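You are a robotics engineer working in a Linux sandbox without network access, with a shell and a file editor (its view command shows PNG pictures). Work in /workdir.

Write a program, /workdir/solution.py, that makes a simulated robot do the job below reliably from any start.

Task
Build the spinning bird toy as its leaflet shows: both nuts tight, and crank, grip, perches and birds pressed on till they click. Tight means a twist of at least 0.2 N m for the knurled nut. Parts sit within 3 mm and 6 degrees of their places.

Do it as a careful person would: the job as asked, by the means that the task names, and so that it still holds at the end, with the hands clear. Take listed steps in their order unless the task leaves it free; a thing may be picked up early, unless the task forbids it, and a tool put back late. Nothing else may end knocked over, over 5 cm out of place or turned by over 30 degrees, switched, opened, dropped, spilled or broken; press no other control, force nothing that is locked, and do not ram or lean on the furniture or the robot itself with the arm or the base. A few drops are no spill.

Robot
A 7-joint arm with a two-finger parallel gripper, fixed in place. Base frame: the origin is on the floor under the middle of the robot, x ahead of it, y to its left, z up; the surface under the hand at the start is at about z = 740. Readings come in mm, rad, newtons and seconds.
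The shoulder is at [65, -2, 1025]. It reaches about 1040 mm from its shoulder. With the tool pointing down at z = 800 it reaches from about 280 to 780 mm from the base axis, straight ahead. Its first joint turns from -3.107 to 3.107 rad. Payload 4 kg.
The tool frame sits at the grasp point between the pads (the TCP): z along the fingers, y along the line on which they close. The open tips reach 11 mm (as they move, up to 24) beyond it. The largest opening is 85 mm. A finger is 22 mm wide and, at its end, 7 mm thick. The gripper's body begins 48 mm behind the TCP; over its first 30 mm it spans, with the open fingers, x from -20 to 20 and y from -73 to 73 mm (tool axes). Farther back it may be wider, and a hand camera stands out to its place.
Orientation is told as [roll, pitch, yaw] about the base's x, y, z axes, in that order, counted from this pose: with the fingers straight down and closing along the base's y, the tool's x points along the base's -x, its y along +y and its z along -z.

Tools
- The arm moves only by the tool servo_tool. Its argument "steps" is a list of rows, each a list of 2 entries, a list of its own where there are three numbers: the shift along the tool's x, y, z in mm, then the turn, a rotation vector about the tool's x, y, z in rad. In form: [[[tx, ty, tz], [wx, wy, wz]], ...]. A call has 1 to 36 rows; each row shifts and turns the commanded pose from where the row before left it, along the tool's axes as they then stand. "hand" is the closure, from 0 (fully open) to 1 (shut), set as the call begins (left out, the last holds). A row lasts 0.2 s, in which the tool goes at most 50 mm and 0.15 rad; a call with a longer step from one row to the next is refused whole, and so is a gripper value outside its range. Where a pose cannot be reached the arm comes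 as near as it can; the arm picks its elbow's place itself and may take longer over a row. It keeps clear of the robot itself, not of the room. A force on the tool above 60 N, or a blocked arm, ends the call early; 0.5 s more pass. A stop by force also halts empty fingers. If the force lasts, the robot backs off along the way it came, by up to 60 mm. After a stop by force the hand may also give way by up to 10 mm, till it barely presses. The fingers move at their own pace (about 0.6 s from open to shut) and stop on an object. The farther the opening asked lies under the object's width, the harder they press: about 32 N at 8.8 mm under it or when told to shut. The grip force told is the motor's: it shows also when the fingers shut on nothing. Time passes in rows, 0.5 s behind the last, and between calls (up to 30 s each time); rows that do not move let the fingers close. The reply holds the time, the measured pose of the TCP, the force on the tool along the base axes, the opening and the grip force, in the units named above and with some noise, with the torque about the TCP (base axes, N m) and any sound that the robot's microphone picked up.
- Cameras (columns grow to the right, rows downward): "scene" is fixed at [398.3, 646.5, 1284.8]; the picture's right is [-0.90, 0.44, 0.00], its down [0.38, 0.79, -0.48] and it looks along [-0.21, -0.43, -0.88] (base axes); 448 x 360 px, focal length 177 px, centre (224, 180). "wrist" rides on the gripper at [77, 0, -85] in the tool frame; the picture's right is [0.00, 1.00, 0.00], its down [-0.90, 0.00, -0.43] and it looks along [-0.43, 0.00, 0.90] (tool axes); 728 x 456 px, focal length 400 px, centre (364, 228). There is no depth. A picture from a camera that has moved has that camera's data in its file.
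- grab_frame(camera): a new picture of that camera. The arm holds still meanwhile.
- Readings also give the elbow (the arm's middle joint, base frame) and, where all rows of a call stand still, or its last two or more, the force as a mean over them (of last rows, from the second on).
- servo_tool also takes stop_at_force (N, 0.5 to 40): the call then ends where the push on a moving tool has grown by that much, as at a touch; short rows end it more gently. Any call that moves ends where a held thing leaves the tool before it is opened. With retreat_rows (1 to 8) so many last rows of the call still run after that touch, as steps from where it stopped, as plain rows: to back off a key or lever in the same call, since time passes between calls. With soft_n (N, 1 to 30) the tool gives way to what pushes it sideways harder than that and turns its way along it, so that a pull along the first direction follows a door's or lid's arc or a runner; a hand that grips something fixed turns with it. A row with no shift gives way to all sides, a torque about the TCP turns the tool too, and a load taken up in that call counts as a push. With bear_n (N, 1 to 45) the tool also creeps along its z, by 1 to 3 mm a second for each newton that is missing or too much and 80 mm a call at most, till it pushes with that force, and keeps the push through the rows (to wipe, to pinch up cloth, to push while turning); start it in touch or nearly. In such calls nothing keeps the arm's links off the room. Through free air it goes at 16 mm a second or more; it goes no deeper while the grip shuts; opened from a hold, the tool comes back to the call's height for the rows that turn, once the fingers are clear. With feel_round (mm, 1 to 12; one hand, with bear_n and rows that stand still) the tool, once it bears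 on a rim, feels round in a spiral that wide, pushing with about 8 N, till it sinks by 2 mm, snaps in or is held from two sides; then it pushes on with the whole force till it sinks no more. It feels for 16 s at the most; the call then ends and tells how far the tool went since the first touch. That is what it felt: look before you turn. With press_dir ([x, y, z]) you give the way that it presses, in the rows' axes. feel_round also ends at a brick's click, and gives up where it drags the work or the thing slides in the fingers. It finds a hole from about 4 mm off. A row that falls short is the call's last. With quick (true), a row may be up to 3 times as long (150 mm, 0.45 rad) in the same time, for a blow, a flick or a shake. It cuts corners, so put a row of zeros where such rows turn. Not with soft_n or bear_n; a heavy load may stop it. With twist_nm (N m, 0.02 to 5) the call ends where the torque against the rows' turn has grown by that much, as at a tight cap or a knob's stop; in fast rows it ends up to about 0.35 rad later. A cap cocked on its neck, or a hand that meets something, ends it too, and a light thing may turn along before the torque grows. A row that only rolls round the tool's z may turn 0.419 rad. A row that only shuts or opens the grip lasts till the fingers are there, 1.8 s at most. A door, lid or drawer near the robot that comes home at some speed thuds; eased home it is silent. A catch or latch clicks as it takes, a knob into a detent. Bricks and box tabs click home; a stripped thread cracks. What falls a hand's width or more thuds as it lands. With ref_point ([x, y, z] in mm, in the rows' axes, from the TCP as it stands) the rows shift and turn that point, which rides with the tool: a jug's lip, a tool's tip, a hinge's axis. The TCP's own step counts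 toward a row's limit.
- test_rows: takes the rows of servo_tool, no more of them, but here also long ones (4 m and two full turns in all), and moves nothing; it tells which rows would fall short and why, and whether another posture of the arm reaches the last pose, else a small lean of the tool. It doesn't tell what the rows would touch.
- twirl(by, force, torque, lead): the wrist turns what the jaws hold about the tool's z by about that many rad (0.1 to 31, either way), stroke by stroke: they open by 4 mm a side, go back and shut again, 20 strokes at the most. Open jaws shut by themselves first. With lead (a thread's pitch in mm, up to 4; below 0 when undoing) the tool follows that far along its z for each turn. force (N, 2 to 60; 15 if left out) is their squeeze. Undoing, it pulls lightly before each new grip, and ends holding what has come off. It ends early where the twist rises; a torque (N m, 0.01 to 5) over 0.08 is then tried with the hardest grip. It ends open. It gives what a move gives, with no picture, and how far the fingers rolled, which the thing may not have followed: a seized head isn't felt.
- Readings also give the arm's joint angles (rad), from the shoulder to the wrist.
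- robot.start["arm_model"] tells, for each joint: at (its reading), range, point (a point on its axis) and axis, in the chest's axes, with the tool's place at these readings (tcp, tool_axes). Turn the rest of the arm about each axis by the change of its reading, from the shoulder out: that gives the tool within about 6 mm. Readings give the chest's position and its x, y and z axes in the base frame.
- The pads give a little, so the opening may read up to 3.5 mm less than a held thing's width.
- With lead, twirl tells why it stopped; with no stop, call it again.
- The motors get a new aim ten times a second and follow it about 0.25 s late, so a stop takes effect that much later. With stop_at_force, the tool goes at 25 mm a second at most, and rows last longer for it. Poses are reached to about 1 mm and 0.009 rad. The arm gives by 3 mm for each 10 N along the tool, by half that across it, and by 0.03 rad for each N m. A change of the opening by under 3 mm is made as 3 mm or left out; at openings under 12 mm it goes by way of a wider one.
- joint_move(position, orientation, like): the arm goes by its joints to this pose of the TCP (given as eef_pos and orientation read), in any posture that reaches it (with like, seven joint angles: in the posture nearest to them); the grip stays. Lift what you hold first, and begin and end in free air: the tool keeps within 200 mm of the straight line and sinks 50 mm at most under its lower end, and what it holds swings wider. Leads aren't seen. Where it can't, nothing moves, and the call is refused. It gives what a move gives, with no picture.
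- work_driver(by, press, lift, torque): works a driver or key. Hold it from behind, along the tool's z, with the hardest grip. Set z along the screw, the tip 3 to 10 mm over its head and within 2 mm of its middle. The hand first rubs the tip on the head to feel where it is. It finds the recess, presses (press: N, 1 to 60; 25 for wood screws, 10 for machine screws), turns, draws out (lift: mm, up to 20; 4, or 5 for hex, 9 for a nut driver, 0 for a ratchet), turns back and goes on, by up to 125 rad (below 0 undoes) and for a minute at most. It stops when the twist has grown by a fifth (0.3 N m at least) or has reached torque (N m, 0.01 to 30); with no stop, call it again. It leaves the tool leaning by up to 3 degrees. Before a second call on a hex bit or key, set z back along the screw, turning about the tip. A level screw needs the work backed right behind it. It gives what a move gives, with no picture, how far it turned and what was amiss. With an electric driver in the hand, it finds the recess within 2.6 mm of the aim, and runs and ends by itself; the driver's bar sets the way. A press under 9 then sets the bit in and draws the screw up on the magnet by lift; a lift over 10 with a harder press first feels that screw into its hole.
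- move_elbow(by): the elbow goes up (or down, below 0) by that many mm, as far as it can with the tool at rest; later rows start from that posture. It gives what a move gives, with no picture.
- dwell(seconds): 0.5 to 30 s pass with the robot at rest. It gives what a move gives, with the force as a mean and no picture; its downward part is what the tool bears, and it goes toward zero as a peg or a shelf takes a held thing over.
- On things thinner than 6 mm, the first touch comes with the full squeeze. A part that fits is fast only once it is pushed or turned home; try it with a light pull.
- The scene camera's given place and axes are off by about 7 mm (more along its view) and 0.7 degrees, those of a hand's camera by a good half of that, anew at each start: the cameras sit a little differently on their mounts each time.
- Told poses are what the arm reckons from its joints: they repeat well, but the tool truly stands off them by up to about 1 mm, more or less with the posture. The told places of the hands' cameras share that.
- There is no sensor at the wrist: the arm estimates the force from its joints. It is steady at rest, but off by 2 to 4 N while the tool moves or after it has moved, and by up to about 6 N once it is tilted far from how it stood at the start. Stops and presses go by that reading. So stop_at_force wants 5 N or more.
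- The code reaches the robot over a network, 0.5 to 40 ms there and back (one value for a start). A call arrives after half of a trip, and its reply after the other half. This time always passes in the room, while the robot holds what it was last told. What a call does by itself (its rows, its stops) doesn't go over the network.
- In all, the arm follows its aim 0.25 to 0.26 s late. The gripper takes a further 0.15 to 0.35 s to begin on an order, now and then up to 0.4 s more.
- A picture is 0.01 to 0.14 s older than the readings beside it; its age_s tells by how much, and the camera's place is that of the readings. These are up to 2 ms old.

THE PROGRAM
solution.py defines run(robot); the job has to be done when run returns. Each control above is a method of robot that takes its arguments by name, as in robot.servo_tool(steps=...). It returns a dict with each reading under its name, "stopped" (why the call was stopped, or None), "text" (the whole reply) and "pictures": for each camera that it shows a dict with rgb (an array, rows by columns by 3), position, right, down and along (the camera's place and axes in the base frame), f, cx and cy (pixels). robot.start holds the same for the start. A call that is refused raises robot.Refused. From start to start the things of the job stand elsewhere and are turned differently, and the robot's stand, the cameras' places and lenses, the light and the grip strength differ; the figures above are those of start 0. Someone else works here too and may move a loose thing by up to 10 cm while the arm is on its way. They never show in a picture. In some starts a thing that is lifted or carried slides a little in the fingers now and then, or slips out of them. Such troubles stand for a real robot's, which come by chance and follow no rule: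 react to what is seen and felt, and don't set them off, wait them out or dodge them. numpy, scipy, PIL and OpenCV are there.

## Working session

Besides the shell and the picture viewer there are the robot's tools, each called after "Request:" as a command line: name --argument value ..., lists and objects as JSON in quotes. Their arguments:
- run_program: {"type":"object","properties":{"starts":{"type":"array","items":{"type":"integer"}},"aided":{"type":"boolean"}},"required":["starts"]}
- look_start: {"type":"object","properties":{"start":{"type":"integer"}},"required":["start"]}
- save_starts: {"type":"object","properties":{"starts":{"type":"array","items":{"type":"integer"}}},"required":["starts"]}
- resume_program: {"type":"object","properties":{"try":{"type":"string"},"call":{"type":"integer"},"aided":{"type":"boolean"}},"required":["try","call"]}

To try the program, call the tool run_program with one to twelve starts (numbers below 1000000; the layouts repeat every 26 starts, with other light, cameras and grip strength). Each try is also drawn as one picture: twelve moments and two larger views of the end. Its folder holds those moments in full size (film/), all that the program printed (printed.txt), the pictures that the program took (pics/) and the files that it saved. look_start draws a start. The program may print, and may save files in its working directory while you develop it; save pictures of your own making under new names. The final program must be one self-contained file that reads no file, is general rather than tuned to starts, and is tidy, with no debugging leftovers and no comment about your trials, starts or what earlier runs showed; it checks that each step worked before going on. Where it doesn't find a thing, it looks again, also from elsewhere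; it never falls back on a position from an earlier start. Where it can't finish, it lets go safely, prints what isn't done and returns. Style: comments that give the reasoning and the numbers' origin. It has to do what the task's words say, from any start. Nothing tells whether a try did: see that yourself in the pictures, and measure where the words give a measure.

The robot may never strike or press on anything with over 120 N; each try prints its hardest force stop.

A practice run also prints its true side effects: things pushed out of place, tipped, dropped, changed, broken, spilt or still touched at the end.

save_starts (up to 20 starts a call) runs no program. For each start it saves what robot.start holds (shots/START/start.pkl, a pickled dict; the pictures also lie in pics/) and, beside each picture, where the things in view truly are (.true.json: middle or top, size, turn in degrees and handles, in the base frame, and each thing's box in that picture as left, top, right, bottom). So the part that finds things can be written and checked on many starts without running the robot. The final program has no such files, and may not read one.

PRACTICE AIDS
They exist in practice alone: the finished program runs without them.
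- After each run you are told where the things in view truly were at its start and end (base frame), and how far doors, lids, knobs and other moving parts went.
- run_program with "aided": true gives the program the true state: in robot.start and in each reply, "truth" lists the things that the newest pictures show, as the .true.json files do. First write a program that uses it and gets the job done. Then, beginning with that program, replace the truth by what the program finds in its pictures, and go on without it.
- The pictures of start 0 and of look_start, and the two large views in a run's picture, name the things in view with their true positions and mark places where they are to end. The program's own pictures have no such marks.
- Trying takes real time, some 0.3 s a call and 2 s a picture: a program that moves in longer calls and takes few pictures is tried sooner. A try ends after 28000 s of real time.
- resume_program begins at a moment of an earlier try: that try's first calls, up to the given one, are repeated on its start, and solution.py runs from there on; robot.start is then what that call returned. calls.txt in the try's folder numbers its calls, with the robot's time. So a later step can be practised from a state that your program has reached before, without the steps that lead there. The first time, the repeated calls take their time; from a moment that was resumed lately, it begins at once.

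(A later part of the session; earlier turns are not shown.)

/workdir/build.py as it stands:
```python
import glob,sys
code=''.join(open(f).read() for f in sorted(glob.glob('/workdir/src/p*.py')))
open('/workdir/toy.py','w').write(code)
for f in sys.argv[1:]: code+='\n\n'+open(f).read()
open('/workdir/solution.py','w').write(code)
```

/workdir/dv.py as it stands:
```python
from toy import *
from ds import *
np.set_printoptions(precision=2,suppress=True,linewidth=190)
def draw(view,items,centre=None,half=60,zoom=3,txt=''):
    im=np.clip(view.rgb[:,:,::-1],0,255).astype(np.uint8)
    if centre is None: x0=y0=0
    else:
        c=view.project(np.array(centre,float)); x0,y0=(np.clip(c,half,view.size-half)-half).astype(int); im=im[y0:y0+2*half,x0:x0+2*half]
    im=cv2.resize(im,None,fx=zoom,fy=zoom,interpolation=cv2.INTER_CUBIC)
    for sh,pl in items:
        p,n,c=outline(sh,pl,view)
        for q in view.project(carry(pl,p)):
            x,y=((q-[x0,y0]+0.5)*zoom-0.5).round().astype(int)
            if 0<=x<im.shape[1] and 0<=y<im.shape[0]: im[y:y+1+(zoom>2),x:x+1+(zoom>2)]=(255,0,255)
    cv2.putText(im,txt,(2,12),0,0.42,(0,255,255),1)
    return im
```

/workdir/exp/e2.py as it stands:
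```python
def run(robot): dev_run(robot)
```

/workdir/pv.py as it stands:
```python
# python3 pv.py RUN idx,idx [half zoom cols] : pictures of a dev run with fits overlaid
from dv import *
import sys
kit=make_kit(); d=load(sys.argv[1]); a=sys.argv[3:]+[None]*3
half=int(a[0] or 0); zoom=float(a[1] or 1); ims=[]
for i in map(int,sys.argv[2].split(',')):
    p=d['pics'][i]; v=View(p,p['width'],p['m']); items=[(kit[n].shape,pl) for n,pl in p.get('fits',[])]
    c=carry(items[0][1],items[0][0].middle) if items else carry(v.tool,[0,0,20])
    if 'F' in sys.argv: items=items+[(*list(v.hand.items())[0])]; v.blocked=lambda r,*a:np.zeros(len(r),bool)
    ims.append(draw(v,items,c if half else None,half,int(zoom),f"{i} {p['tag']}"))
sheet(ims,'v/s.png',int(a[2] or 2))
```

Request:
run_program --starts '[104,118,128,116]'

```text
start 104: the program ran to its end; ended at 1145 s after 639 calls; force stops 0; side effects: none; picture: runs/016_start104/film.png
truly, at the start (base frame, mm): toy base middle [590.0, 301.0, 778.0], turned -78.0 degrees; green gear middle [419.0, 562.0, 767.0], turned 93.0 degrees; red gear middle [507.0, 485.0, 765.0], turned 142.0 degrees; yellow gear middle [222.0, 412.0, 768.0], turned 48.0 degrees; blue gear middle [340.0, 305.0, 768.0], turned -156.0 degrees; gear bridge middle [478.0, 139.0, 761.0], turned -45.0 degrees; knurled nut middle [200.0, 482.0, 751.0], turned 72.0 degrees; knurled nut middle [255.0, 350.0, 757.0], turned -168.0 degrees; green crank middle [521.0, 23.0, 758.0], turned 95.0 degrees; crank grip middle [632.0, 68.0, 758.0], turned 74.0 degrees; red perch middle [764.0, 128.0, 805.0], turned -45.0 degrees; red bird middle [878.0, 53.0, 759.0], turned -11.0 degrees; yellow perch middle [711.0, 75.0, 787.0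], turned -45.0 degrees; yellow bird middle [747.0, 204.0, 759.0], turned -11.0 degrees; blue perch middle [700.0, 33.0, 757.0], turned 65.0 degrees; blue bird middle [621.0, 24.0, 759.0], turned -36.0 degrees
truly, at the end (base frame, mm): toy base middle [591.0, 300.0, 778.0], turned -78.0 degrees; green gear middle [575.0, 376.0, 790.0], turned 79.0 degrees; red gear middle [586.0, 321.0, 790.0], turned 147.0 degrees; yellow gear middle [597.0, 273.0, 790.0], turned 75.0 degrees; blue gear middle [607.0, 225.0, 790.0], turned -123.0 degrees; gear bridge middle [590.0, 300.0, 789.0], turned -78.0 degrees; knurled nut middle [564.0, 423.0, 800.0], turned 144.0 degrees; green crank middle [564.0, 383.0, 815.0], turned 147.0 degrees; crank grip middle [551.0, 391.0, 832.0], turned 150.0 degrees; red perch middle [586.0, 321.0, 854.0], turned -37.0 degrees; red bird middle [583.0, 319.0, 915.0], turned 43.0 degrees; yellow perch middle [597.0, 273.0, 837.0], turned -48.0 degrees; yellow bird middle [600.0, 275.0, 880.0], turned -152.0 degrees; blue bird middle [610.0, 227.0, 845.0], turned -153.0 degrees; grey work board middle [538.0, 199.0, 751.0], turned -45.0 degrees; bird toy leaflet middle [783.0, 445.0, 873.0], turned -49.0 degrees
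done

start 118: the program ran to its end; ended at 1328 s after 771 calls; force stops 0; side effects: none; picture: runs/016_start118/film.png
truly, at the start (base frame, mm): toy base middle [597.0, 301.0, 778.0], turned -36.0 degrees; green gear middle [155.0, 507.0, 768.0], turned 63.0 degrees; red gear middle [267.0, 418.0, 768.0], turned 136.0 degrees; yellow gear middle [419.0, 405.0, 768.0], turned 55.0 degrees; blue gear middle [567.0, 539.0, 758.0], turned 102.0 degrees; gear bridge middle [465.0, 230.0, 761.0], turned -47.0 degrees; knurled nut middle [346.0, 608.0, 757.0], turned -129.0 degrees; knurled nut middle [282.0, 659.0, 751.0], turned 99.0 degrees; green crank middle [494.0, 57.0, 751.0], turned -54.0 degrees; crank grip middle [541.0, 224.0, 758.0], turned 100.0 degrees; red perch middle [751.0, 209.0, 805.0], turned -47.0 degrees; red bird middle [764.0, 1.0, 759.0], turned -74.0 degrees; yellow perch middle [696.0, 158.0, 787.0], turned -47.0 degrees; yellow bird middle [817.0, 239.0, 751.0], turned 138.0 degrees; blue perch middle [648.0, 66.0, 757.0], turned 40.0 degrees; blue bird middle [900.0, 142.0, 755.0], turned 96.0 degrees
truly, at the end (base frame, mm): toy base middle [597.0, 301.0, 778.0], turned -36.0 degrees; green gear middle [534.0, 346.0, 790.0], turned 9.0 degrees; red gear middle [580.0, 314.0, 790.0], turned 42.0 degrees; yellow gear middle [619.0, 284.0, 790.0], turned 18.0 degrees; blue gear middle [659.0, 256.0, 790.0], turned 50.0 degrees; gear bridge middle [597.0, 301.0, 789.0], turned -36.0 degrees; red perch middle [580.0, 314.0, 854.0], turned -51.0 degrees; red bird middle [763.0, 1.0, 759.0], turned -74.0 degrees; yellow perch middle [619.0, 284.0, 837.0], turned -70.0 degrees; yellow bird middle [818.0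, 240.0, 751.0], turned 137.0 degrees; blue perch middle [659.0, 256.0, 819.0], turned -113.0 degrees; blue bird middle [903.0, 141.0, 751.0], turned 92.0 degrees; grey work board middle [528.0, 288.0, 751.0], turned -47.0 degrees
Trouble('there is no room to work with the blue bird')

start 128: the program ran to its end; ended at 1389 s after 829 calls; force stops 0; side effects: none; picture: runs/016_start128/film.png
truly, at the start (base frame, mm): toy base middle [580.0, -112.0, 778.0], turned 77.0 degrees; green gear middle [367.0, 288.0, 768.0], turned 128.0 degrees; red gear middle [494.0, 218.0, 768.0], turned -168.0 degrees; yellow gear middle [497.0, 343.0, 768.0], turned -118.0 degrees; blue gear middle [662.0, 111.0, 763.0], turned 65.0 degrees; gear bridge middle [386.0, -77.0, 761.0], turned -89.0 degrees; knurled nut middle [644.0, 209.0, 750.0], turned -147.0 degrees; knurled nut middle [341.0, 185.0, 757.0], turned -132.0 degrees; green crank middle [432.0, -198.0, 758.0], turned 92.0 degrees; crank grip middle [669.0, -381.0, 748.0], turned -62.0 degrees; red perch middle [584.0, -284.0, 805.0], turned -89.0 degrees; red bird middle [376.0, -387.0, 759.0], turned 43.0 degrees; yellow perch middle [509.0, -285.0, 787.0], turned -89.0 degrees; yellow bird middle [477.0, -453.0, 759.0], turned 79.0 degrees; blue perch middle [526.0, -460.0, 757.0], turned -39.0 degrees; blue bird middle [434.0, -98.0, 759.0], turned 66.0 degrees
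truly, at the end (base frame, mm): toy base middle [580.0, -112.0, 778.0], turned 78.0 degrees; green gear middle [563.0, -188.0, 790.0], turned 79.0 degrees; red gear middle [575.0, -133.0, 790.0], turned -117.0 degrees; yellow gear middle [586.0, -85.0, 790.0], turned -105.0 degrees; blue gear middle [597.0, -37.0, 790.0], turned 96.0 degrees; gear bridge middle [580.0, -112.0, 789.0], turned 77.0 degrees; knurled nut middle [607.0, 11.0, 800.0], turned 163.0 degrees; green crank middle [556.0, -177.0, 815.0], turned 124.0 degrees; crank grip middle [547.0, -165.0, 832.0], turned -96.0 degrees; red perch middle [575.0, -133.0, 854.0], turned -60.0 degrees; red bird middle [572.0, -135.0, 915.0], turned 32.0 degrees; yellow perch middle [586.0, -85.0, 837.0], turned -75.0 degrees; yellow bird middle [582.0, -84.0, 880.0], turned -13.0 degrees; blue perch middle [597.0, -37.0, 819.0], turned 77.0 degrees; blue bird middle [593.0, -37.0, 845.0], turned 3.0 degrees; grey work board middle [471.0, -76.0, 751.0], turned -89.0 degrees
truly, parts that move: laundry light switch turns from -7 (shut) to 7 (open) degrees: 7 at the start, 7 to 7 on the way, 7 at the end
done

start 116: the program ran to its end; ended at 1789 s after 980 calls; force stops 0; side effects: none; picture: runs/016_start116/film.png
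truly, at the start (base frame, mm): toy base middle [571.0, -221.0, 776.0], turned 41.0 degrees; green gear middle [353.0, 62.0, 768.0], turned -57.0 degrees; red gear middle [356.0, -66.0, 768.0], turned -34.0 degrees; yellow gear middle [556.0, 137.0, 768.0], turned -4.0 degrees; blue gear middle [517.0, -21.0, 768.0], turned 25.0 degrees; gear bridge middle [384.0, -275.0, 761.0], turned -90.0 degrees; knurled nut middle [610.0, 35.0, 757.0], turned 16.0 degrees; knurled nut middle [619.0, 98.0, 757.0], turned 32.0 degrees; green crank middle [314.0, -202.0, 758.0], turned 72.0 degrees; red perch middle [580.0, -484.0, 805.0], turned -90.0 degrees; yellow perch middle [505.0, -485.0, 787.0], turned -90.0 degrees; yellow bird middle [644.0, -404.0, 751.0], turned -53.0 degrees; blue perch middle [458.0, -372.0, 757.0], turned -121.0 degrees; blue bird middle [305.0, -517.0, 759.0], turned 30.0 degrees; grey work board middle [469.0, -275.0, 751.0], turned -90.0 degrees; bird toy leaflet middle [847.0, -333.0, 873.0], turned -88.0 degrees
truly, at the end (base frame, mm): toy base middle [568.0, -220.0, 776.0], turned 39.0 degrees; green gear middle [508.0, -269.0, 790.0], turned -107.0 degrees; red gear middle [552.0, -233.0, 789.0], turned 14.0 degrees; gear bridge middle [569.0, -219.0, 787.0], turned 39.0 degrees; knurled nut middle [471.0, -300.0, 801.0], turned -96.0 degrees; green crank middle [503.0, -257.0, 815.0], turned 111.0 degrees; crank grip middle [498.0, -243.0, 832.0], turned 54.0 degrees; red perch middle [553.0, -233.0, 853.0], turned -83.0 degrees; red bird middle [551.0, -231.0, 914.0], turned -20.0 degrees; yellow perch middle [591.0, -202.0, 835.0], turned -63.0 degrees; yellow bird middle [588.0, -201.0, 878.0], turned -20.0 degrees; grey work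 board middle [469.0, -275.0, 751.0], turned -90.0 degrees; bird toy leaflet middle [847.0, -333.0, 873.0], turned -88.0 degrees
done
```

```bash
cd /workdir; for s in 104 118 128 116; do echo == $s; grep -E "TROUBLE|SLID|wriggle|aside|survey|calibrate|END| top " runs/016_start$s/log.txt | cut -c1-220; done
```

```text
== 104
67 calibrate base q0.83 at [590 301 777] d [ 1.1 -1.2 -0.3] [ -0.   -0.1 179.6] tilt 0.1 pics [13, 14, 15, 16, 17, 18, 19, 20] 
67 survey missing [] board [538.18 198.94] -45.0 leaflet [  3.99 249.72 -10.  ] strain -0.14
709 hold crank q0.69 at [520  23 757] d [-1.6 -0.   1.2] [-0.4  0.8 -0. ] tilt 89.4 pics [81] tight 0.58 loose 0.69 SLID
761 hold grip q0.94 at [549 393 848] d [-1.   0.1  0.1] [ 0.  -5.9 -0. ] tilt 5.7 pics [91] tight 0.83 loose 0.94 SLID
1057 top pos [0.4 0.1 1.3] F [-0.6  0.9  8.3] w 0.0  []
END done 1145.0
== 118
59 calibrate base q0.80 at [597 302 778] d [4.5 1.4 0.5] [ 0.3 -0.  -0.2] tilt 0.3 pics [13, 14, 15, 16, 17, 18, 19, 20] 
59 survey missing [] board [528.31 288.02] -47.0 leaflet [-52. 255. -10.] strain 0.28
173 wriggle pos [ 0.1 -0.2 15.3] F [-0.2 -0.8 -2.4] w 17.6 stopped in row 3: the force on the tool changed by as much a []
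175 wriggle pos [ 0.1  0.2 16.7] F [ 0.3  0.3 -0.4] w 17.6 stopped in row 3: the force on the tool changed by as much a []
178 wriggle pos [ 0.1 -0.1 16.1] F [-0.5 -0.3  1.2] w 17.6 stopped in row 3: the force on the tool changed by as much a []
182 wriggle pos [-0.  -0.1 16.4] F [-0.5 -0.1  0.5] w 17.6 stopped in row 3: the force on the tool changed by as much a []
185 wriggle pos [-0.  -0.1 16.3] F [0.8 0.3 0.7] w 17.6 stopped in row 3: the force on the tool changed by as much a []
190 wriggle pos [0.2 0.6 4.2] F [-0.2 -0.5  0.6] w 17.6 stopped in row 3: the force on the tool changed by as much a []
227 hold blue gear q0.51 at [661 256 816] d [-1.7  0.2 -1.9] [  0.  -13.8  -0.5] tilt 14.0 pics [51] tight 0.36 loose 0.51 SLID
238 wriggle pos [-0.3  0.  15.8] F [-0.1 -0.1  0.6] w 17.6 stopped in row 3: the force on the tool changed by as much a []
241 wriggle pos [-0.1  0.  17.6] F [ 0.3 -0.6 -0.6] w 17.6 stopped in row 3: the force on the tool changed by as much a []
244 wriggle pos [-0.1 -1.  16.1] F [1.  0.5 0.7] w 17.6 stopped in row 3: the force on the tool changed by as much a []
248 wriggle pos [1.8 1.4 8.4] F [3.5 0.6 1.9] w 17.6 stopped in row 4: the force on the tool changed by as much a []
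250 wriggle pos [ 1.1 -2.   8.9] F [2.2 0.3 2.9] w 17.6 stopped in row 4: the force on the tool changed by as much a []
253 wriggle pos [0.5 0.5 2.3] F [-1.6 -0.8  6. ] w 17.6  []
502 aside red perch
908 hold grip q0.69 at [541 225 755] d [-2.   0.1  1. ] [-0.   4.9 -0.1] tilt 95.0 pics [109] tight 0.60 loose 0.69 SLID
987 hold blue perch q0.63 at [658 258 836] d [-1.5  0.1  1.9] [-0.1 -2.8  0.1] tilt 2.7 pics [123] tight 0.48 loose 0.63 SLID
1043 wriggle pos [ 0.6 -0.  10.1] F [ 0.8 -0.9 -0.3] w 14.7 stopped in row 4: the force on the tool changed by as much a []
1047 wriggle pos [-0.4  0.1  9.8] F [ 0.9 -2.2 -0.4] w 14.7 stopped in row 3: the force on the tool changed by as much a []
1050 wriggle pos [ 0.1  0.3 10. ] F [-0.7 -0.2  0.3] w 14.7 stopped in row 3: the force on the tool changed by as much a []
1053 wriggle pos [-0.1 -0.1 10.1] F [-1.1 -1.1  3. ] w 14.7 stopped in row 3: the force on the tool changed by as much a []
1057 wriggle pos [-0.  -0.6 10.1] F [ 0.7 -0.4  0.7] w 14.7 stopped in row 3: the force on the tool changed by as much a []
1060 wriggle pos [0.4 0.6 9.8] F [ 0.7 -1.2  0.9] w 14.7 stopped in row 3: the force on the tool changed by as much a []
1146 TROUBLE there is no room to work with the blue bird None
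1163 TROUBLE there is no room to work with the blue bird None
1180 TROUBLE there is no room to work with the blue bird None
1230 TROUBLE there is no room to work with the blue bird None
1247 TROUBLE there is no room to work with the blue bird None
1301 TROUBLE there is no room to work with the blue bird None
1317 TROUBLE there is no room to work with the blue bird None
END Trouble('there is no room to work with the blue bird') 1327.7
== 128
64 calibrate base q0.86 at [ 579 -112  778] d [-1.5 -3.   0. ] [ 0.1 -0.1  0.7] tilt 0.1 pics [13, 14, 15, 16, 17, 18, 19, 20] 
64 survey missing [] board [471.53 -76.47] -89.5 leaflet [136. 270. -10.] strain -2.34
208 wriggle pos [ 0.1 -0.7 16.3] F [-1.5  0.4 -0.1] w 17.6 stopped in row 3: the force on the tool changed by as much a []
212 wriggle pos [ 0.9  0.1 -0.6] F [2.7 0.2 0.9] w 17.6  []
239 TROUBLE the arm stopped short (stopped in row 4: the held thing left the tool; the commanded pose is now the measured one) stopped in row 4: the held thing left the tool; the commanded pose is now the measured one
249 TROUBLE the bridge has slipped out None
309 aside red perch
993 hold blue perch q0.65 at [ 565 -185  841] d [-2.6  0.2  4.2] [  0.  -10.5  -0.1] tilt 11.4 pics [141] tight 0.34 loose 0.65 SLID
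996 hold blue perch q0.74 at [ 564 -184  840] d [-2.3 -0.   1.4] [ 0.1 -4.2 -0.1] tilt 5.1 pics [142] tight 0.53 loose 0.74 SLID
998 hold blue perch q0.72 at [ 562 -185  840] d [-2.4 -0.1 -0.7] [ 0.1 -1.4  0. ] tilt 1.8 pics [143] tight 0.29 loose 0.72 SLID
1003 wriggle pos [ 0.2 -0.1 14.8] F [0.2 0.3 1.8] w 14.3 stopped in row 3: the force on the tool changed by as much a []
1006 wriggle pos [ 0.2 -0.5 14.8] F [0.8 3.9 0.2] w 14.3 stopped in row 3: the force on the tool changed by as much a []
1010 wriggle pos [-0.3 -0.  14.7] F [ 1.   2.  -0.5] w 14.3 stopped in row 3: the force on the tool changed by as much a []
1013 wriggle pos [-0.6  0.6 14.4] F [ 1.9  0.3 -0.1] w 14.3 stopped in row 3: the force on the tool changed by as much a []
1016 wriggle pos [-0.4 -0.1 14.9] F [0.6 2.2 2.5] w 14.3 stopped in row 3: the force on the tool changed by as much a []
1020 wriggle pos [ 0.9  0.1 14.5] F [0.9 1.4 0. ] w 14.3 stopped in row 3: the force on the tool changed by as much a []
1041 wriggle pos [-0.4  0.4 16.4] F [0.9 1.  1.5] w 14.3 stopped in row 3: the force on the tool changed by as much a []
1045 wriggle pos [-0.5  0.2 14.9] F [0.8 1.4 1.1] w 14.3 stopped in row 4: the force on the tool changed by as much a []
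1048 wriggle pos [-0.1  0.1 14.8] F [ 0.9  2.  -0.2] w 14.3 stopped in row 3: the force on the tool changed by as much a []
1052 wriggle pos [ 0.6  0.1 15.1] F [ 0.7  0.7 -0.7] w 14.3 stopped in row 3: the force on the tool changed by as much a []
1055 wriggle pos [-0.4 -0.6 14.9] F [-0.2  1.2  0.4] w 14.3 stopped in row 3: the force on the tool changed by as much a []
1058 wriggle pos [-0.   0.4 14.8] F [ 2.3 -0.6  0.5] w 14.3 stopped in row 3: the force on the tool changed by as much a []
1074 hold blue perch q0.75 at [596 -38 841] d [-7.2  0.3 -1.1] [ -0.2 -16.2  -0. ] tilt 15.7 pics [153] tight 0.30 loose 0.75 SLID
1080 hold blue perch q0.78 at [594 -37 834] d [ 1.9  0.  -0.8] [ 0.2 11.7 -0.1] tilt 12.0 pics [154] tight 0.68 loose 0.78 SLID
1194 hold blue bird q0.54 at [435 -96 758] d [-0.3  0.3  1.2] [ 0.2  1.3 -0.1] tilt 87.8 pics [177] tight 0.44 loose 0.54 SLID
END done 1389.0
== 116
64 calibrate base q0.73 at [ 571 -222  776] d [ 1.   2.3 -1.4] [-0.3  1.3 -1. ] tilt 1.3 pics [13, 14, 15, 16, 17, 18, 19, 20] 
64 survey missing [] board [ 469.52 -276.47] -89.5 leaflet [ 75.95 277.65 -10.  ] strain -0.73
210 wriggle pos [ 0.5  0.4 16. ] F [-0.1 -1.1  0.5] w 17.6 stopped in row 3: the force on the tool changed by as much a []
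213 wriggle pos [ 0.5 -0.2 -0.5] F [ 2.4 -3.   1.9] w 17.6  []
785 hold grip q0.75 at [ 292 -282  748] d [0.3 0.  2.4] [  0.  -13.   -0.2] tilt 90.5 pics [89] tight 0.56 loose 0.75 SLID
841 TROUBLE there is no way to the blue perch None
863 TROUBLE there is no way to the blue perch None
890 TROUBLE there is no way to the blue perch None
976 hold blue perch q0.85 at [ 515 -273  838] d [-4.6  0.  -2.7] [  0.  -12.3   0. ] tilt 13.3 pics [123] tight 0.68 loose 0.85 SLID
999 hold blue perch q0.93 at [ 516 -273  836] d [-4.5 -0.2 -0.2] [-0.  -5.6 -0.1] tilt 5.9 pics [127] tight 0.46 loose 0.93 SLID
1001 hold blue perch q0.98 at [ 514 -271  835] d [-1.5 -0.1 -2. ] [ 0.  -5.9 -0. ] tilt 7.2 pics [128] tight 0.68 loose 0.98 SLID
1008 wriggle pos [ 0.   0.5 12.4] F [-1.   0.6  2.3] w 14.5 stopped in row 3: the force on the tool changed by as much a []
1012 wriggle pos [ 1.1 -0.3 12.6] F [1.4 3.7 2.5] w 14.5 stopped in row 3: the force on the tool changed by as much a []
1015 wriggle pos [-0.1 -0.3 12.5] F [-0.6  1.8  3. ] w 14.5 stopped in row 3: the force on the tool changed by as much a []
1019 wriggle pos [ 0.5  0.4 12.6] F [0.5 2.1 1.5] w 14.5 stopped in row 4: the force on the tool changed by as much a []
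1022 wriggle pos [ 0.1  0.2 12.6] F [-0.3 -0.3  2.8] w 14.5 stopped in row 4: the force on the tool changed by as much a []
1026 wriggle pos [-0.1  0.2 12.5] F [-0.4  1.2  1.5] w 14.5 stopped in row 4: the force on the tool changed by as much a []
1052 hold blue perch q0.95 at [ 514 -273  837] d [-2.1 -0.1 -4.1] [ -0.  -12.5  -0.1] tilt 13.6 pics [134] tight 0.54 loose 0.95 SLID
1067 wriggle pos [ 0.1  0.2 15.6] F [ 1.7 -4.7 -1.8] w 14.5 stopped in row 4: the force on the tool changed by as much a []
1069 wriggle pos [ 1.6  0.8 15.6] F [ 1.5 -3.  -2. ] w 14.5 stopped in row 4: the force on the tool changed by as much a []
1071 wriggle pos [-0.2  0.1 15.6] F [-0.9 -3.6 -1.8] w 14.5 stopped in row 4: the force on the tool changed by as much a []
1073 wriggle pos [ 0.3  1.8 16. ] F [-0.2 -1.  -0.1] w 14.5 stopped in row 4: the force on the tool changed by as much a []
1075 wriggle pos [-0.2 -1.  15.6] F [-0.2 -1.6  0.1] w 14.5 stopped in row 4: the force on the tool changed by as much a []
1079 wriggle pos [ 0.4  0.5 14.5] F [ 0.1 -1.  -1.2] w 14.5 stopped in row 3: the force on the tool changed by as much a []
1112 wriggle pos [ 0.1 -0.6 26.4] F [-1.5 -1.1  0.4] w 14.5 stopped in row 3: the force on the tool changed by as much a []
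1117 wriggle pos [ 1.1 -0.1 26.4] F [-0.6 -1.3  0. ] w 14.5 stopped in row 3: the force on the tool changed by as much a []
1119 wriggle pos [ 0.2  0.2 27.2] F [-1.6  0.  -0.2] w 14.5 stopped in row 3: the force on the tool changed by as much a []
1124 wriggle pos [ 1.3 -0.3 26.1] F [ 0.5  0.  -1.2] w 14.5 stopped in row 3: the force on the tool changed by as much a []
1127 wriggle pos [ 0.4  0.1 26.6] F [-0.3 -0.5 -1. ] w 14.5 stopped in row 3: the force on the tool changed by as much a []
1130 wriggle pos [ 0.7 -0.4 26.2] F [-0.5 -0.1 -2.2] w 14.5 stopped in row 3: the force on the tool changed by as much a []
1131 TROUBLE the blue perch will not go onto its pin None
1290 top pos [-0.5 -0.2  0.6] F [1.1 1.4 6.3] w 0.0  []
1486 TROUBLE there is no room to work with the yellow bird None
1506 TROUBLE there is no room to work with the yellow bird None
1524 TROUBLE there is no room to work with the yellow bird None
1602 TROUBLE there is no room to work with the yellow bird None
1643 hold yellow bird q0.47 at [ 646 -408  775] d [-1.3  0.6  2.6] [ 0.6  0.  -0.8] tilt 87.6 pics [218] tight 0.36 loose 0.47 SLID
END done 1788.7
```

View /workdir/runs/016_start104/film.png

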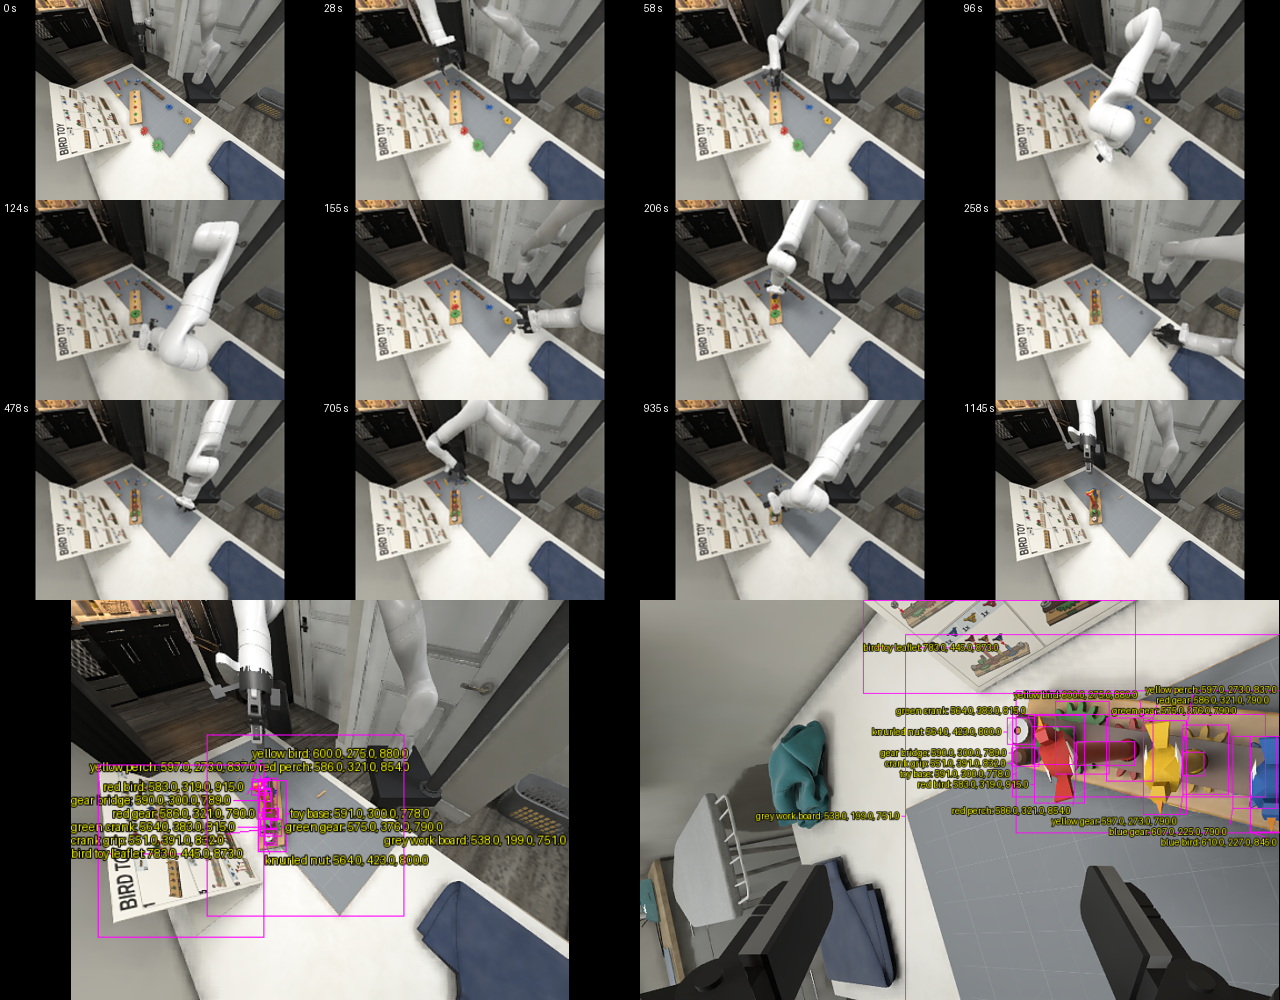

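```bash
cd /workdir && awk '/CHECKPOINT blue perch/,/CHECKPOINT yellow perch/' runs/016_start128/log.txt | grep -v wriggle | cut -c1-190; python3 pv.py 016_start128 139,140,141,142,143,144,145,146 110 2 4
```

```text
CHECKPOINT blue perch 946.5 cpu 129
952 measure blue perch q0.83 at [ 527 -461  757] d [ 1.5 -2.  -1.1] [-0.4 -1.5 -0.1] tilt 89.1 pics [132, 133] 
952 plan blue perch 13 [(2.1, 33, [-0.37, -0.33, -0.87])]
965 pregrasp blue perch q0.86 at [ 527 -461  757] d [0.1 0.  0. ] [-131.2 -115.8    0. ] tilt 90.0 pics [134] 
968 closed blue perch 14.3 [0.41 0.  ] [ 0.5 -0.1 -0.1]
968 hold blue perch q0.81 at [ 527 -461  757] d [0.5 0.2 0.4] [-0.2  0.2  0.3] tilt 90.2 pics [135] tight 0.81 loose 0.82
970 hold blue perch q0.78 at [ 527 -461  784] d [-0.1  0.   0.3] [-0.  -0.8  0.1] tilt 89.4 pics [136] tight 0.78 loose 0.83
979 hold blue perch q0.60 at [596 -37 835] d [-0.3 -0.4 -0.2] [ 0.1  0.1 -0.1] tilt 0.3 pics [137] tight 0.60 loose 0.61
979 parent blue gear q0.32 at [596 -37 790] d [-0.2  0.1 -0.1] [-0. -0.  0.] tilt 0.1 pics [137] 
989 measure base q0.87 at [ 579 -111  778] d [-0.2  0.4  0.1] [   0.9   -0.1 -180. ] tilt 0.5 pics [138, 139, 140] 
993 hold blue perch q0.65 at [ 565 -185  841] d [-2.6  0.2  4.2] [  0.  -10.5  -0.1] tilt 11.4 pics [141] tight 0.34 loose 0.65 SLID
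993 parent blue gear q0.00 at [ 562 -185  791] d [0. 0. 0.] [0. 0. 0.] tilt 0.5 pics [141] 
996 hold blue perch q0.74 at [ 564 -184  840] d [-2.3 -0.   1.4] [ 0.1 -4.2 -0.1] tilt 5.1 pics [142] tight 0.53 loose 0.74 SLID
996 parent blue gear q0.00 at [ 562 -185  791] d [0. 0. 0.] [0. 0. 0.] tilt 0.5 pics [142] 
998 hold blue perch q0.72 at [ 562 -185  840] d [-2.4 -0.1 -0.7] [ 0.1 -1.4  0. ] tilt 1.8 pics [143] tight 0.29 loose 0.72 SLID
998 parent blue gear q0.00 at [ 562 -185  791] d [0. 0. 0.] [0. 0. 0.] tilt 0.5 pics [143] 
1000 down pos [-0.1 -0.2 14.7] F [1.9 0.9 1.8] w 14.3 stopped in row 3: the force on the tool changed by as much a []
1023 hold blue perch q0.04 at [ 562 -185  836] d [ 0. -0.  0.] [0. 0. 0.] tilt 0.6 pics [144] tight 0.04 loose 0.14
1023 parent blue gear q0.00 at [ 562 -185  791] d [0. 0. 0.] [0. 0. 0.] tilt 0.5 pics [144] 
1030 measure base q0.85 at [ 579 -111  777] d [-0.   0.2 -0.5] [-0.2  0.1 -0. ] tilt 0.5 pics [145, 146, 147] 
1036 hold blue perch q0.14 at [ 562 -185  836] d [-0.1 -0.3 -0. ] [ 0.1 -0.1  0. ] tilt 0.7 pics [148] tight 0.14 loose 0.14
1036 parent blue gear q0.00 at [ 562 -185  790] d [0. 0. 0.] [0. 0. 0.] tilt 0.5 pics [148] 
1038 down pos [ 0.6 -0.2 15.9] F [ 0.8  1.8 -0.1] w 14.3 stopped in row 3: the force on the tool changed by as much a []
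1061 hold blue perch q0.19 at [ 562 -185  836] d [-0.1 -0.2 -0. ] [ 0.  -0.1  0.1] tilt 0.3 pics [149] tight 0.19 loose 0.20
1061 parent blue gear q0.00 at [ 562 -185  790] d [0. 0. 0.] [0. 0. 0.] tilt 0.5 pics [149] 
1069 measure base q0.85 at [ 579 -111  777] d [ 0.1 -0.1  0.2] [ -1.3   1.  180. ] tilt 0.6 pics [150, 151, 152] 
1074 hold blue perch q0.75 at [596 -38 841] d [-7.2  0.3 -1.1] [ -0.2 -16.2  -0. ] tilt 15.7 pics [153] tight 0.30 loose 0.75 SLID
1074 parent blue gear q0.35 at [596 -36 790] d [-0.3  0.   0. ] [ 0.  -0.   0.1] tilt 0.6 pics [153] 
1080 hold blue perch q0.78 at [594 -37 834] d [ 1.9  0.  -0.8] [ 0.2 11.7 -0.1] tilt 12.0 pics [154] tight 0.68 loose 0.78 SLID
1080 parent blue gear q0.33 at [596 -36 790] d [-0.2  0.1  0. ] [-0.  -0.   0.1] tilt 0.6 pics [154] 
1082 hold blue perch q0.91 at [596 -36 835] d [-0.1  0.1 -0. ] [-0. -0. -0.] tilt 0.6 pics [155] tight 0.91 loose 0.86
1082 parent blue gear q0.48 at [596 -36 790] d [-0.3  0.1  0. ] [-0.  -0.   0.1] tilt 0.6 pics [155] 
1085 down pos [ 0.3 -0.1  2.4] F [-3.4  2.6  6.3] w 14.3  []
1086 press pos [ 0.6  0.5 -0.2] F [-2.8  3.9  9.7] w 14.3  []
1087 press pos [ 0.6  0.4 -0.3] F [-2.7  4.1 13. ] w 14.3  []
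1088 press pos [ 0.4  0.2 -0.5] F [-2.2  4.2 15.6] w 14.3  []
1089 press pos [ 0.3  0.5 -1.1] F [-3.1  3.8 18.9] w 14.3  []
1090 press pos [ 0.6  0.4 -4.3] F [-1.9  3.7 18.6] w 14.3  ['heard: snap']
1099 inspect blue perch q0.63 at [596 -36 819] d [-0.2 -0.3  0.4] [  0.1  -0.1 -11.6] tilt 0.5 pics [156, 157] 
CHECKPOINT yellow perch 1099.4 cpu 155  File "/workdir/pv.py", line 9
    if 'F' in sys.argv: items=items+[(*list(v.hand.items())[0])]; v.blocked=lambda r,*a:np.zeros(len(r),bool)
                                      ^^^^^^^^^^^^^^^^^^^^^^^^
SyntaxError: cannot use starred expression here
```

View /workdir/v/s.png

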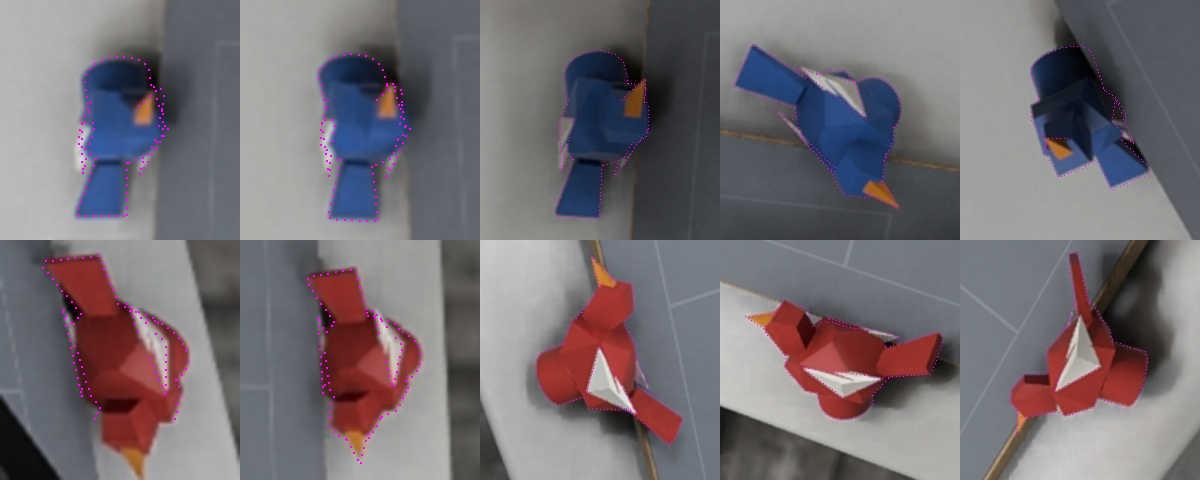

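```bash
cd /workdir && sed -i 's/\[(\*list(v.hand.items())\[0\])\]/list(v.hand.items())/' pv.py; for s in 118 128 116; do awk '/CHECKPOINT yellow gear/,/CHECKPOINT bridge/' runs/016_start$s/log.txt | grep -v "wriggle\|plan\|closed" | cut -c1-150; done
```

```text
CHECKPOINT yellow gear 146.7 cpu 39
152 measure yellow gear q0.77 at [419 405 768] d [ 0.7 -0.5 -0.8] [-0.  -0.3  0.1] tilt 0.3 pics [37, 38] 
157 pregrasp yellow gear q0.82 at [418 405 769] d [-0.6  0.1  0.1] [  0.   -0.1 -60. ] tilt 0.1 pics [39] 
161 hold yellow gear q0.83 at [419 405 769] d [0.2 0.1 0.3] [ 0.2 -0.4  0.2] tilt 0.5 pics [40] tight 0.83 loose 0.83
162 hold yellow gear q0.87 at [419 405 795] d [ 0. -0.  0.] [ 0.1 -0.1  0. ] tilt 0.6 pics [41] tight 0.87 loose 0.87
166 hold yellow gear q0.60 at [620 285 815] d [ 0.1  0.  -0. ] [0.  0.1 0. ] tilt 0.3 pics [42] tight 0.60 loose 0.60
166 parent base q0.89 at [597 302 778] d [0.2 0.2 0.1] [-0.1 -0.  -0. ] tilt 0.2 pics [42] 
170 down pos [-0.1  0.2 14.8] F [-0.5 -0.9 -0.1] w 17.6 stopped in row 3: the force on the tool changed by as much a []
193 hold yellow gear q0.24 at [619 284 815] d [-0.1  1.7 -0.1] [-1.1  0.6  1.9] tilt 1.1 pics [43] tight 0.24 loose 0.22
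193 parent base q0.89 at [597 301 778] d [ 0.1 -0.4  0.1] [-0.1 -0.  -0.2] tilt 0.2 pics [43] 
200 down pos [ 0.2 -1.4  1.4] F [-1.  -3.9  4.6] w 17.6  []
208 inspect yellow gear q0.52 at [619 285 791] d [-0.   0.1 -0.3] [-0.   0.1 -5.1] tilt 0.2 pics [44, 45] 
CHECKPOINT blue gear 208.8 cpu 46
214 measure blue gear q0.80 at [567 539 759] d [1.2 0.1 0.8] [0.1 0.1 0. ] tilt 0.2 pics [46, 47] 
218 pregrasp blue gear q0.81 at [567 539 759] d [0.4 0.  0. ] [-0.2  0.1  0. ] tilt 0.3 pics [48] 
221 hold blue gear q0.58 at [567 539 759] d [-1.   0.  -0.4] [ 0.2 -0.9  0.1] tilt 0.9 pics [49] tight 0.58 loose 0.59
223 hold blue gear q0.66 at [566 539 784] d [ 0.1 -0.   0.1] [-0.   0.3  0.1] tilt 0.7 pics [50] tight 0.66 loose 0.67
227 hold blue gear q0.51 at [661 256 816] d [-1.7  0.2 -1.9] [  0.  -13.8  -0.5] tilt 14.0 pics [51] tight 0.36 loose 0.51 SLID
227 parent base q0.88 at [597 301 778] d [ 0.1 -0.5  0. ] [-0.1 -0.  -0.2] tilt 0.2 pics [51] 
230 hold blue gear q0.56 at [659 257 815] d [ 0.1 -0.  -0.1] [-0.1 -0.4  0.1] tilt 0.8 pics [52] tight 0.56 loose 0.60
230 parent base q0.92 at [597 301 778] d [-0.1 -0.6 -0. ] [-0.   0.  -0.3] tilt 0.2 pics [52] 
232 down pos [ 0.1 -0.1 18.5] F [0.9 1.6 1.4] w 17.9 stopped in row 3: the force on the tool changed by as much a []
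263 inspect blue gear q0.55 at [659 256 790] d [ 0.1 -0.5 -0.2] [-0.   0.   7.4] tilt 0.2 pics [53, 54] 
CHECKPOINT bridge 263.7 cpu 53
CHECKPOINT yellow gear 150.7 cpu 37
157 measure yellow gear q0.78 at [497 343 769] d [ 0.  -0.6  0.1] [-0.1 -0.  -0.1] tilt 0.1 pics [37, 38] 
162 pregrasp yellow gear q0.85 at [497 344 768] d [-0.3  0.6 -0.3] [ 0.   0.1 90.1] tilt 0.1 pics [39] 
165 hold yellow gear q0.81 at [497 344 768] d [-0.4  0.2  0. ] [-0.1 -0.9 -0.1] tilt 0.8 pics [40] tight 0.81 loose 0.82
166 hold yellow gear q0.81 at [497 344 794] d [ 0.1  0.  -0. ] [-0.  -0.2 -0.1] tilt 1.0 pics [41] tight 0.81 loose 0.81
171 hold yellow gear q0.64 at [585 -85 815] d [0.2 0.3 0. ] [-0.7  0.6  2.1] tilt 0.9 pics [42] tight 0.64 loose 0.64
171 parent base q0.85 at [ 579 -112  778] d [ 0.  -0.2 -0. ] [-0.1  0.   0.1] tilt 0.1 pics [42] 
175 down pos [ 0.3  0.1 -0.3] F [-1.9  0.3 -0.1] w 17.6  []
182 inspect yellow gear q0.76 at [585 -84 790] d [-0.2  0.3 -0.2] [ 0.   0.  -2.5] tilt 0.1 pics [43, 44] 
CHECKPOINT blue gear 182.9 cpu 43
187 measure blue gear q0.75 at [662 111 763] d [ 0.  -0.5 -0.6] [0.1 0.1 0. ] tilt 11.5 pics [45, 46] 
193 pregrasp blue gear q0.65 at [662 111 763] d [ 0.2 -0.  -0.3] [17.9  0.  88.2] tilt 11.6 pics [47] 
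197 hold blue gear q0.54 at [662 111 763] d [-1.1  0.   0. ] [ 0.2 -1.6 -0.1] tilt 13.0 pics [48] tight 0.54 loose 0.58
198 hold blue gear q0.80 at [662 111 789] d [0.2 0.  0.3] [-0.   0.8 -0. ] tilt 12.2 pics [49] tight 0.80 loose 0.83
202 hold blue gear q0.60 at [596 -37 814] d [ 0.2  0.1 -0.1] [-0.1  0.9 -0.1] tilt 1.1 pics [50] tight 0.60 loose 0.60
202 parent base q0.80 at [ 580 -112  778] d [0.4 0.  0. ] [ 0. -0. -0.] tilt 0.1 pics [50] 
206 down pos [ 0.3 -0.1 14.6] F [-0.3  1.7  2.5] w 17.6 stopped in row 3: the force on the tool changed by as much a []
219 inspect blue gear q0.57 at [596 -37 790] d [-1.   0.2 -0.2] [ 0.  -0.   1.1] tilt 0.1 pics [51, 52] 
CHECKPOINT bridge 219.6 cpu 49
CHECKPOINT yellow gear 154.6 cpu 39
160 measure yellow gear q0.76 at [556 136 768] d [ 0.3  0.2 -0.3] [-0.1  0.1 -0.2] tilt 0.2 pics [37, 38] 
166 pregrasp yellow gear q0.83 at [556 137 768] d [-0.2  0.4 -0.2] [ -0.1   0.1 120.1] tilt 0.1 pics [39] 
169 hold yellow gear q0.84 at [556 137 768] d [-0.1 -0.   0.4] [ 0.3 -1.1 -0. ] tilt 1.0 pics [40] tight 0.84 loose 0.84
171 hold yellow gear q0.87 at [556 137 794] d [ 0.  -0.   0.1] [ 0.1 -0.1  0.1] tilt 1.1 pics [41] tight 0.87 loose 0.86
175 hold yellow gear q0.58 at [ 593 -204  812] d [ 0.2  0.1 -0.1] [ 0.1  0.6 -0.3] tilt 0.6 pics [42] tight 0.58 loose 0.58
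175 parent base q0.82 at [ 571 -222  776] d [0.3 0.2 0.1] [ 0.1 -0.   0.4] tilt 1.3 pics [42] 
178 down pos [-0.3 -0.3 -0.4] F [ 0.4 -0.2  2.7] w 18.1  []
186 inspect yellow gear q0.66 at [ 592 -204  788] d [-0.1 -0.4 -0.2] [ 0.1  0.1 -0.1] tilt 1.4 pics [43, 44] 
CHECKPOINT blue gear 186.5 cpu 45
191 measure blue gear q0.81 at [517 -21 768] d [ 0.3  0.4 -0.6] [-0.3  0.  -0. ] tilt 0.3 pics [45, 46] 
196 pregrasp blue gear q0.84 at [517 -21 768] d [-0.4  0.1 -0.1] [ -0.    0.  -90.2] tilt 0.0 pics [47] 
200 hold blue gear q0.84 at [517 -21 768] d [0.4 0.  0.4] [ 0.1 -0.5  0.1] tilt 0.7 pics [48] tight 0.84 loose 0.83
201 hold blue gear q0.87 at [517 -21 794] d [ 0. -0. -0.] [ 0.  -0.1  0. ] tilt 0.7 pics [49] tight 0.87 loose 0.88
204 hold blue gear q0.58 at [ 630 -171  811] d [-0.1  0.  -0. ] [ 0.  -0.2  0.1] tilt 1.4 pics [50] tight 0.58 loose 0.59
204 parent base q0.79 at [ 571 -221  776] d [ 0.2  0.5 -0. ] [0.  0.  0.2] tilt 1.3 pics [50] 
208 down pos [ 0.1 -0.6 14.2] F [ 0.7 -1.4  0.4] w 17.6 stopped in row 3: the force on the tool changed by as much a []
220 inspect blue gear q0.52 at [ 628 -171  787] d [-0.6 -0.4 -0.2] [-0. -0. -3.] tilt 1.3 pics [51, 52] 
CHECKPOINT bridge 221.4 cpu 51
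```

```bash
cd /workdir && python3 pv.py 016_start118 41,42,43,50,51,52 130 2 3
```

```text
(no output)
```

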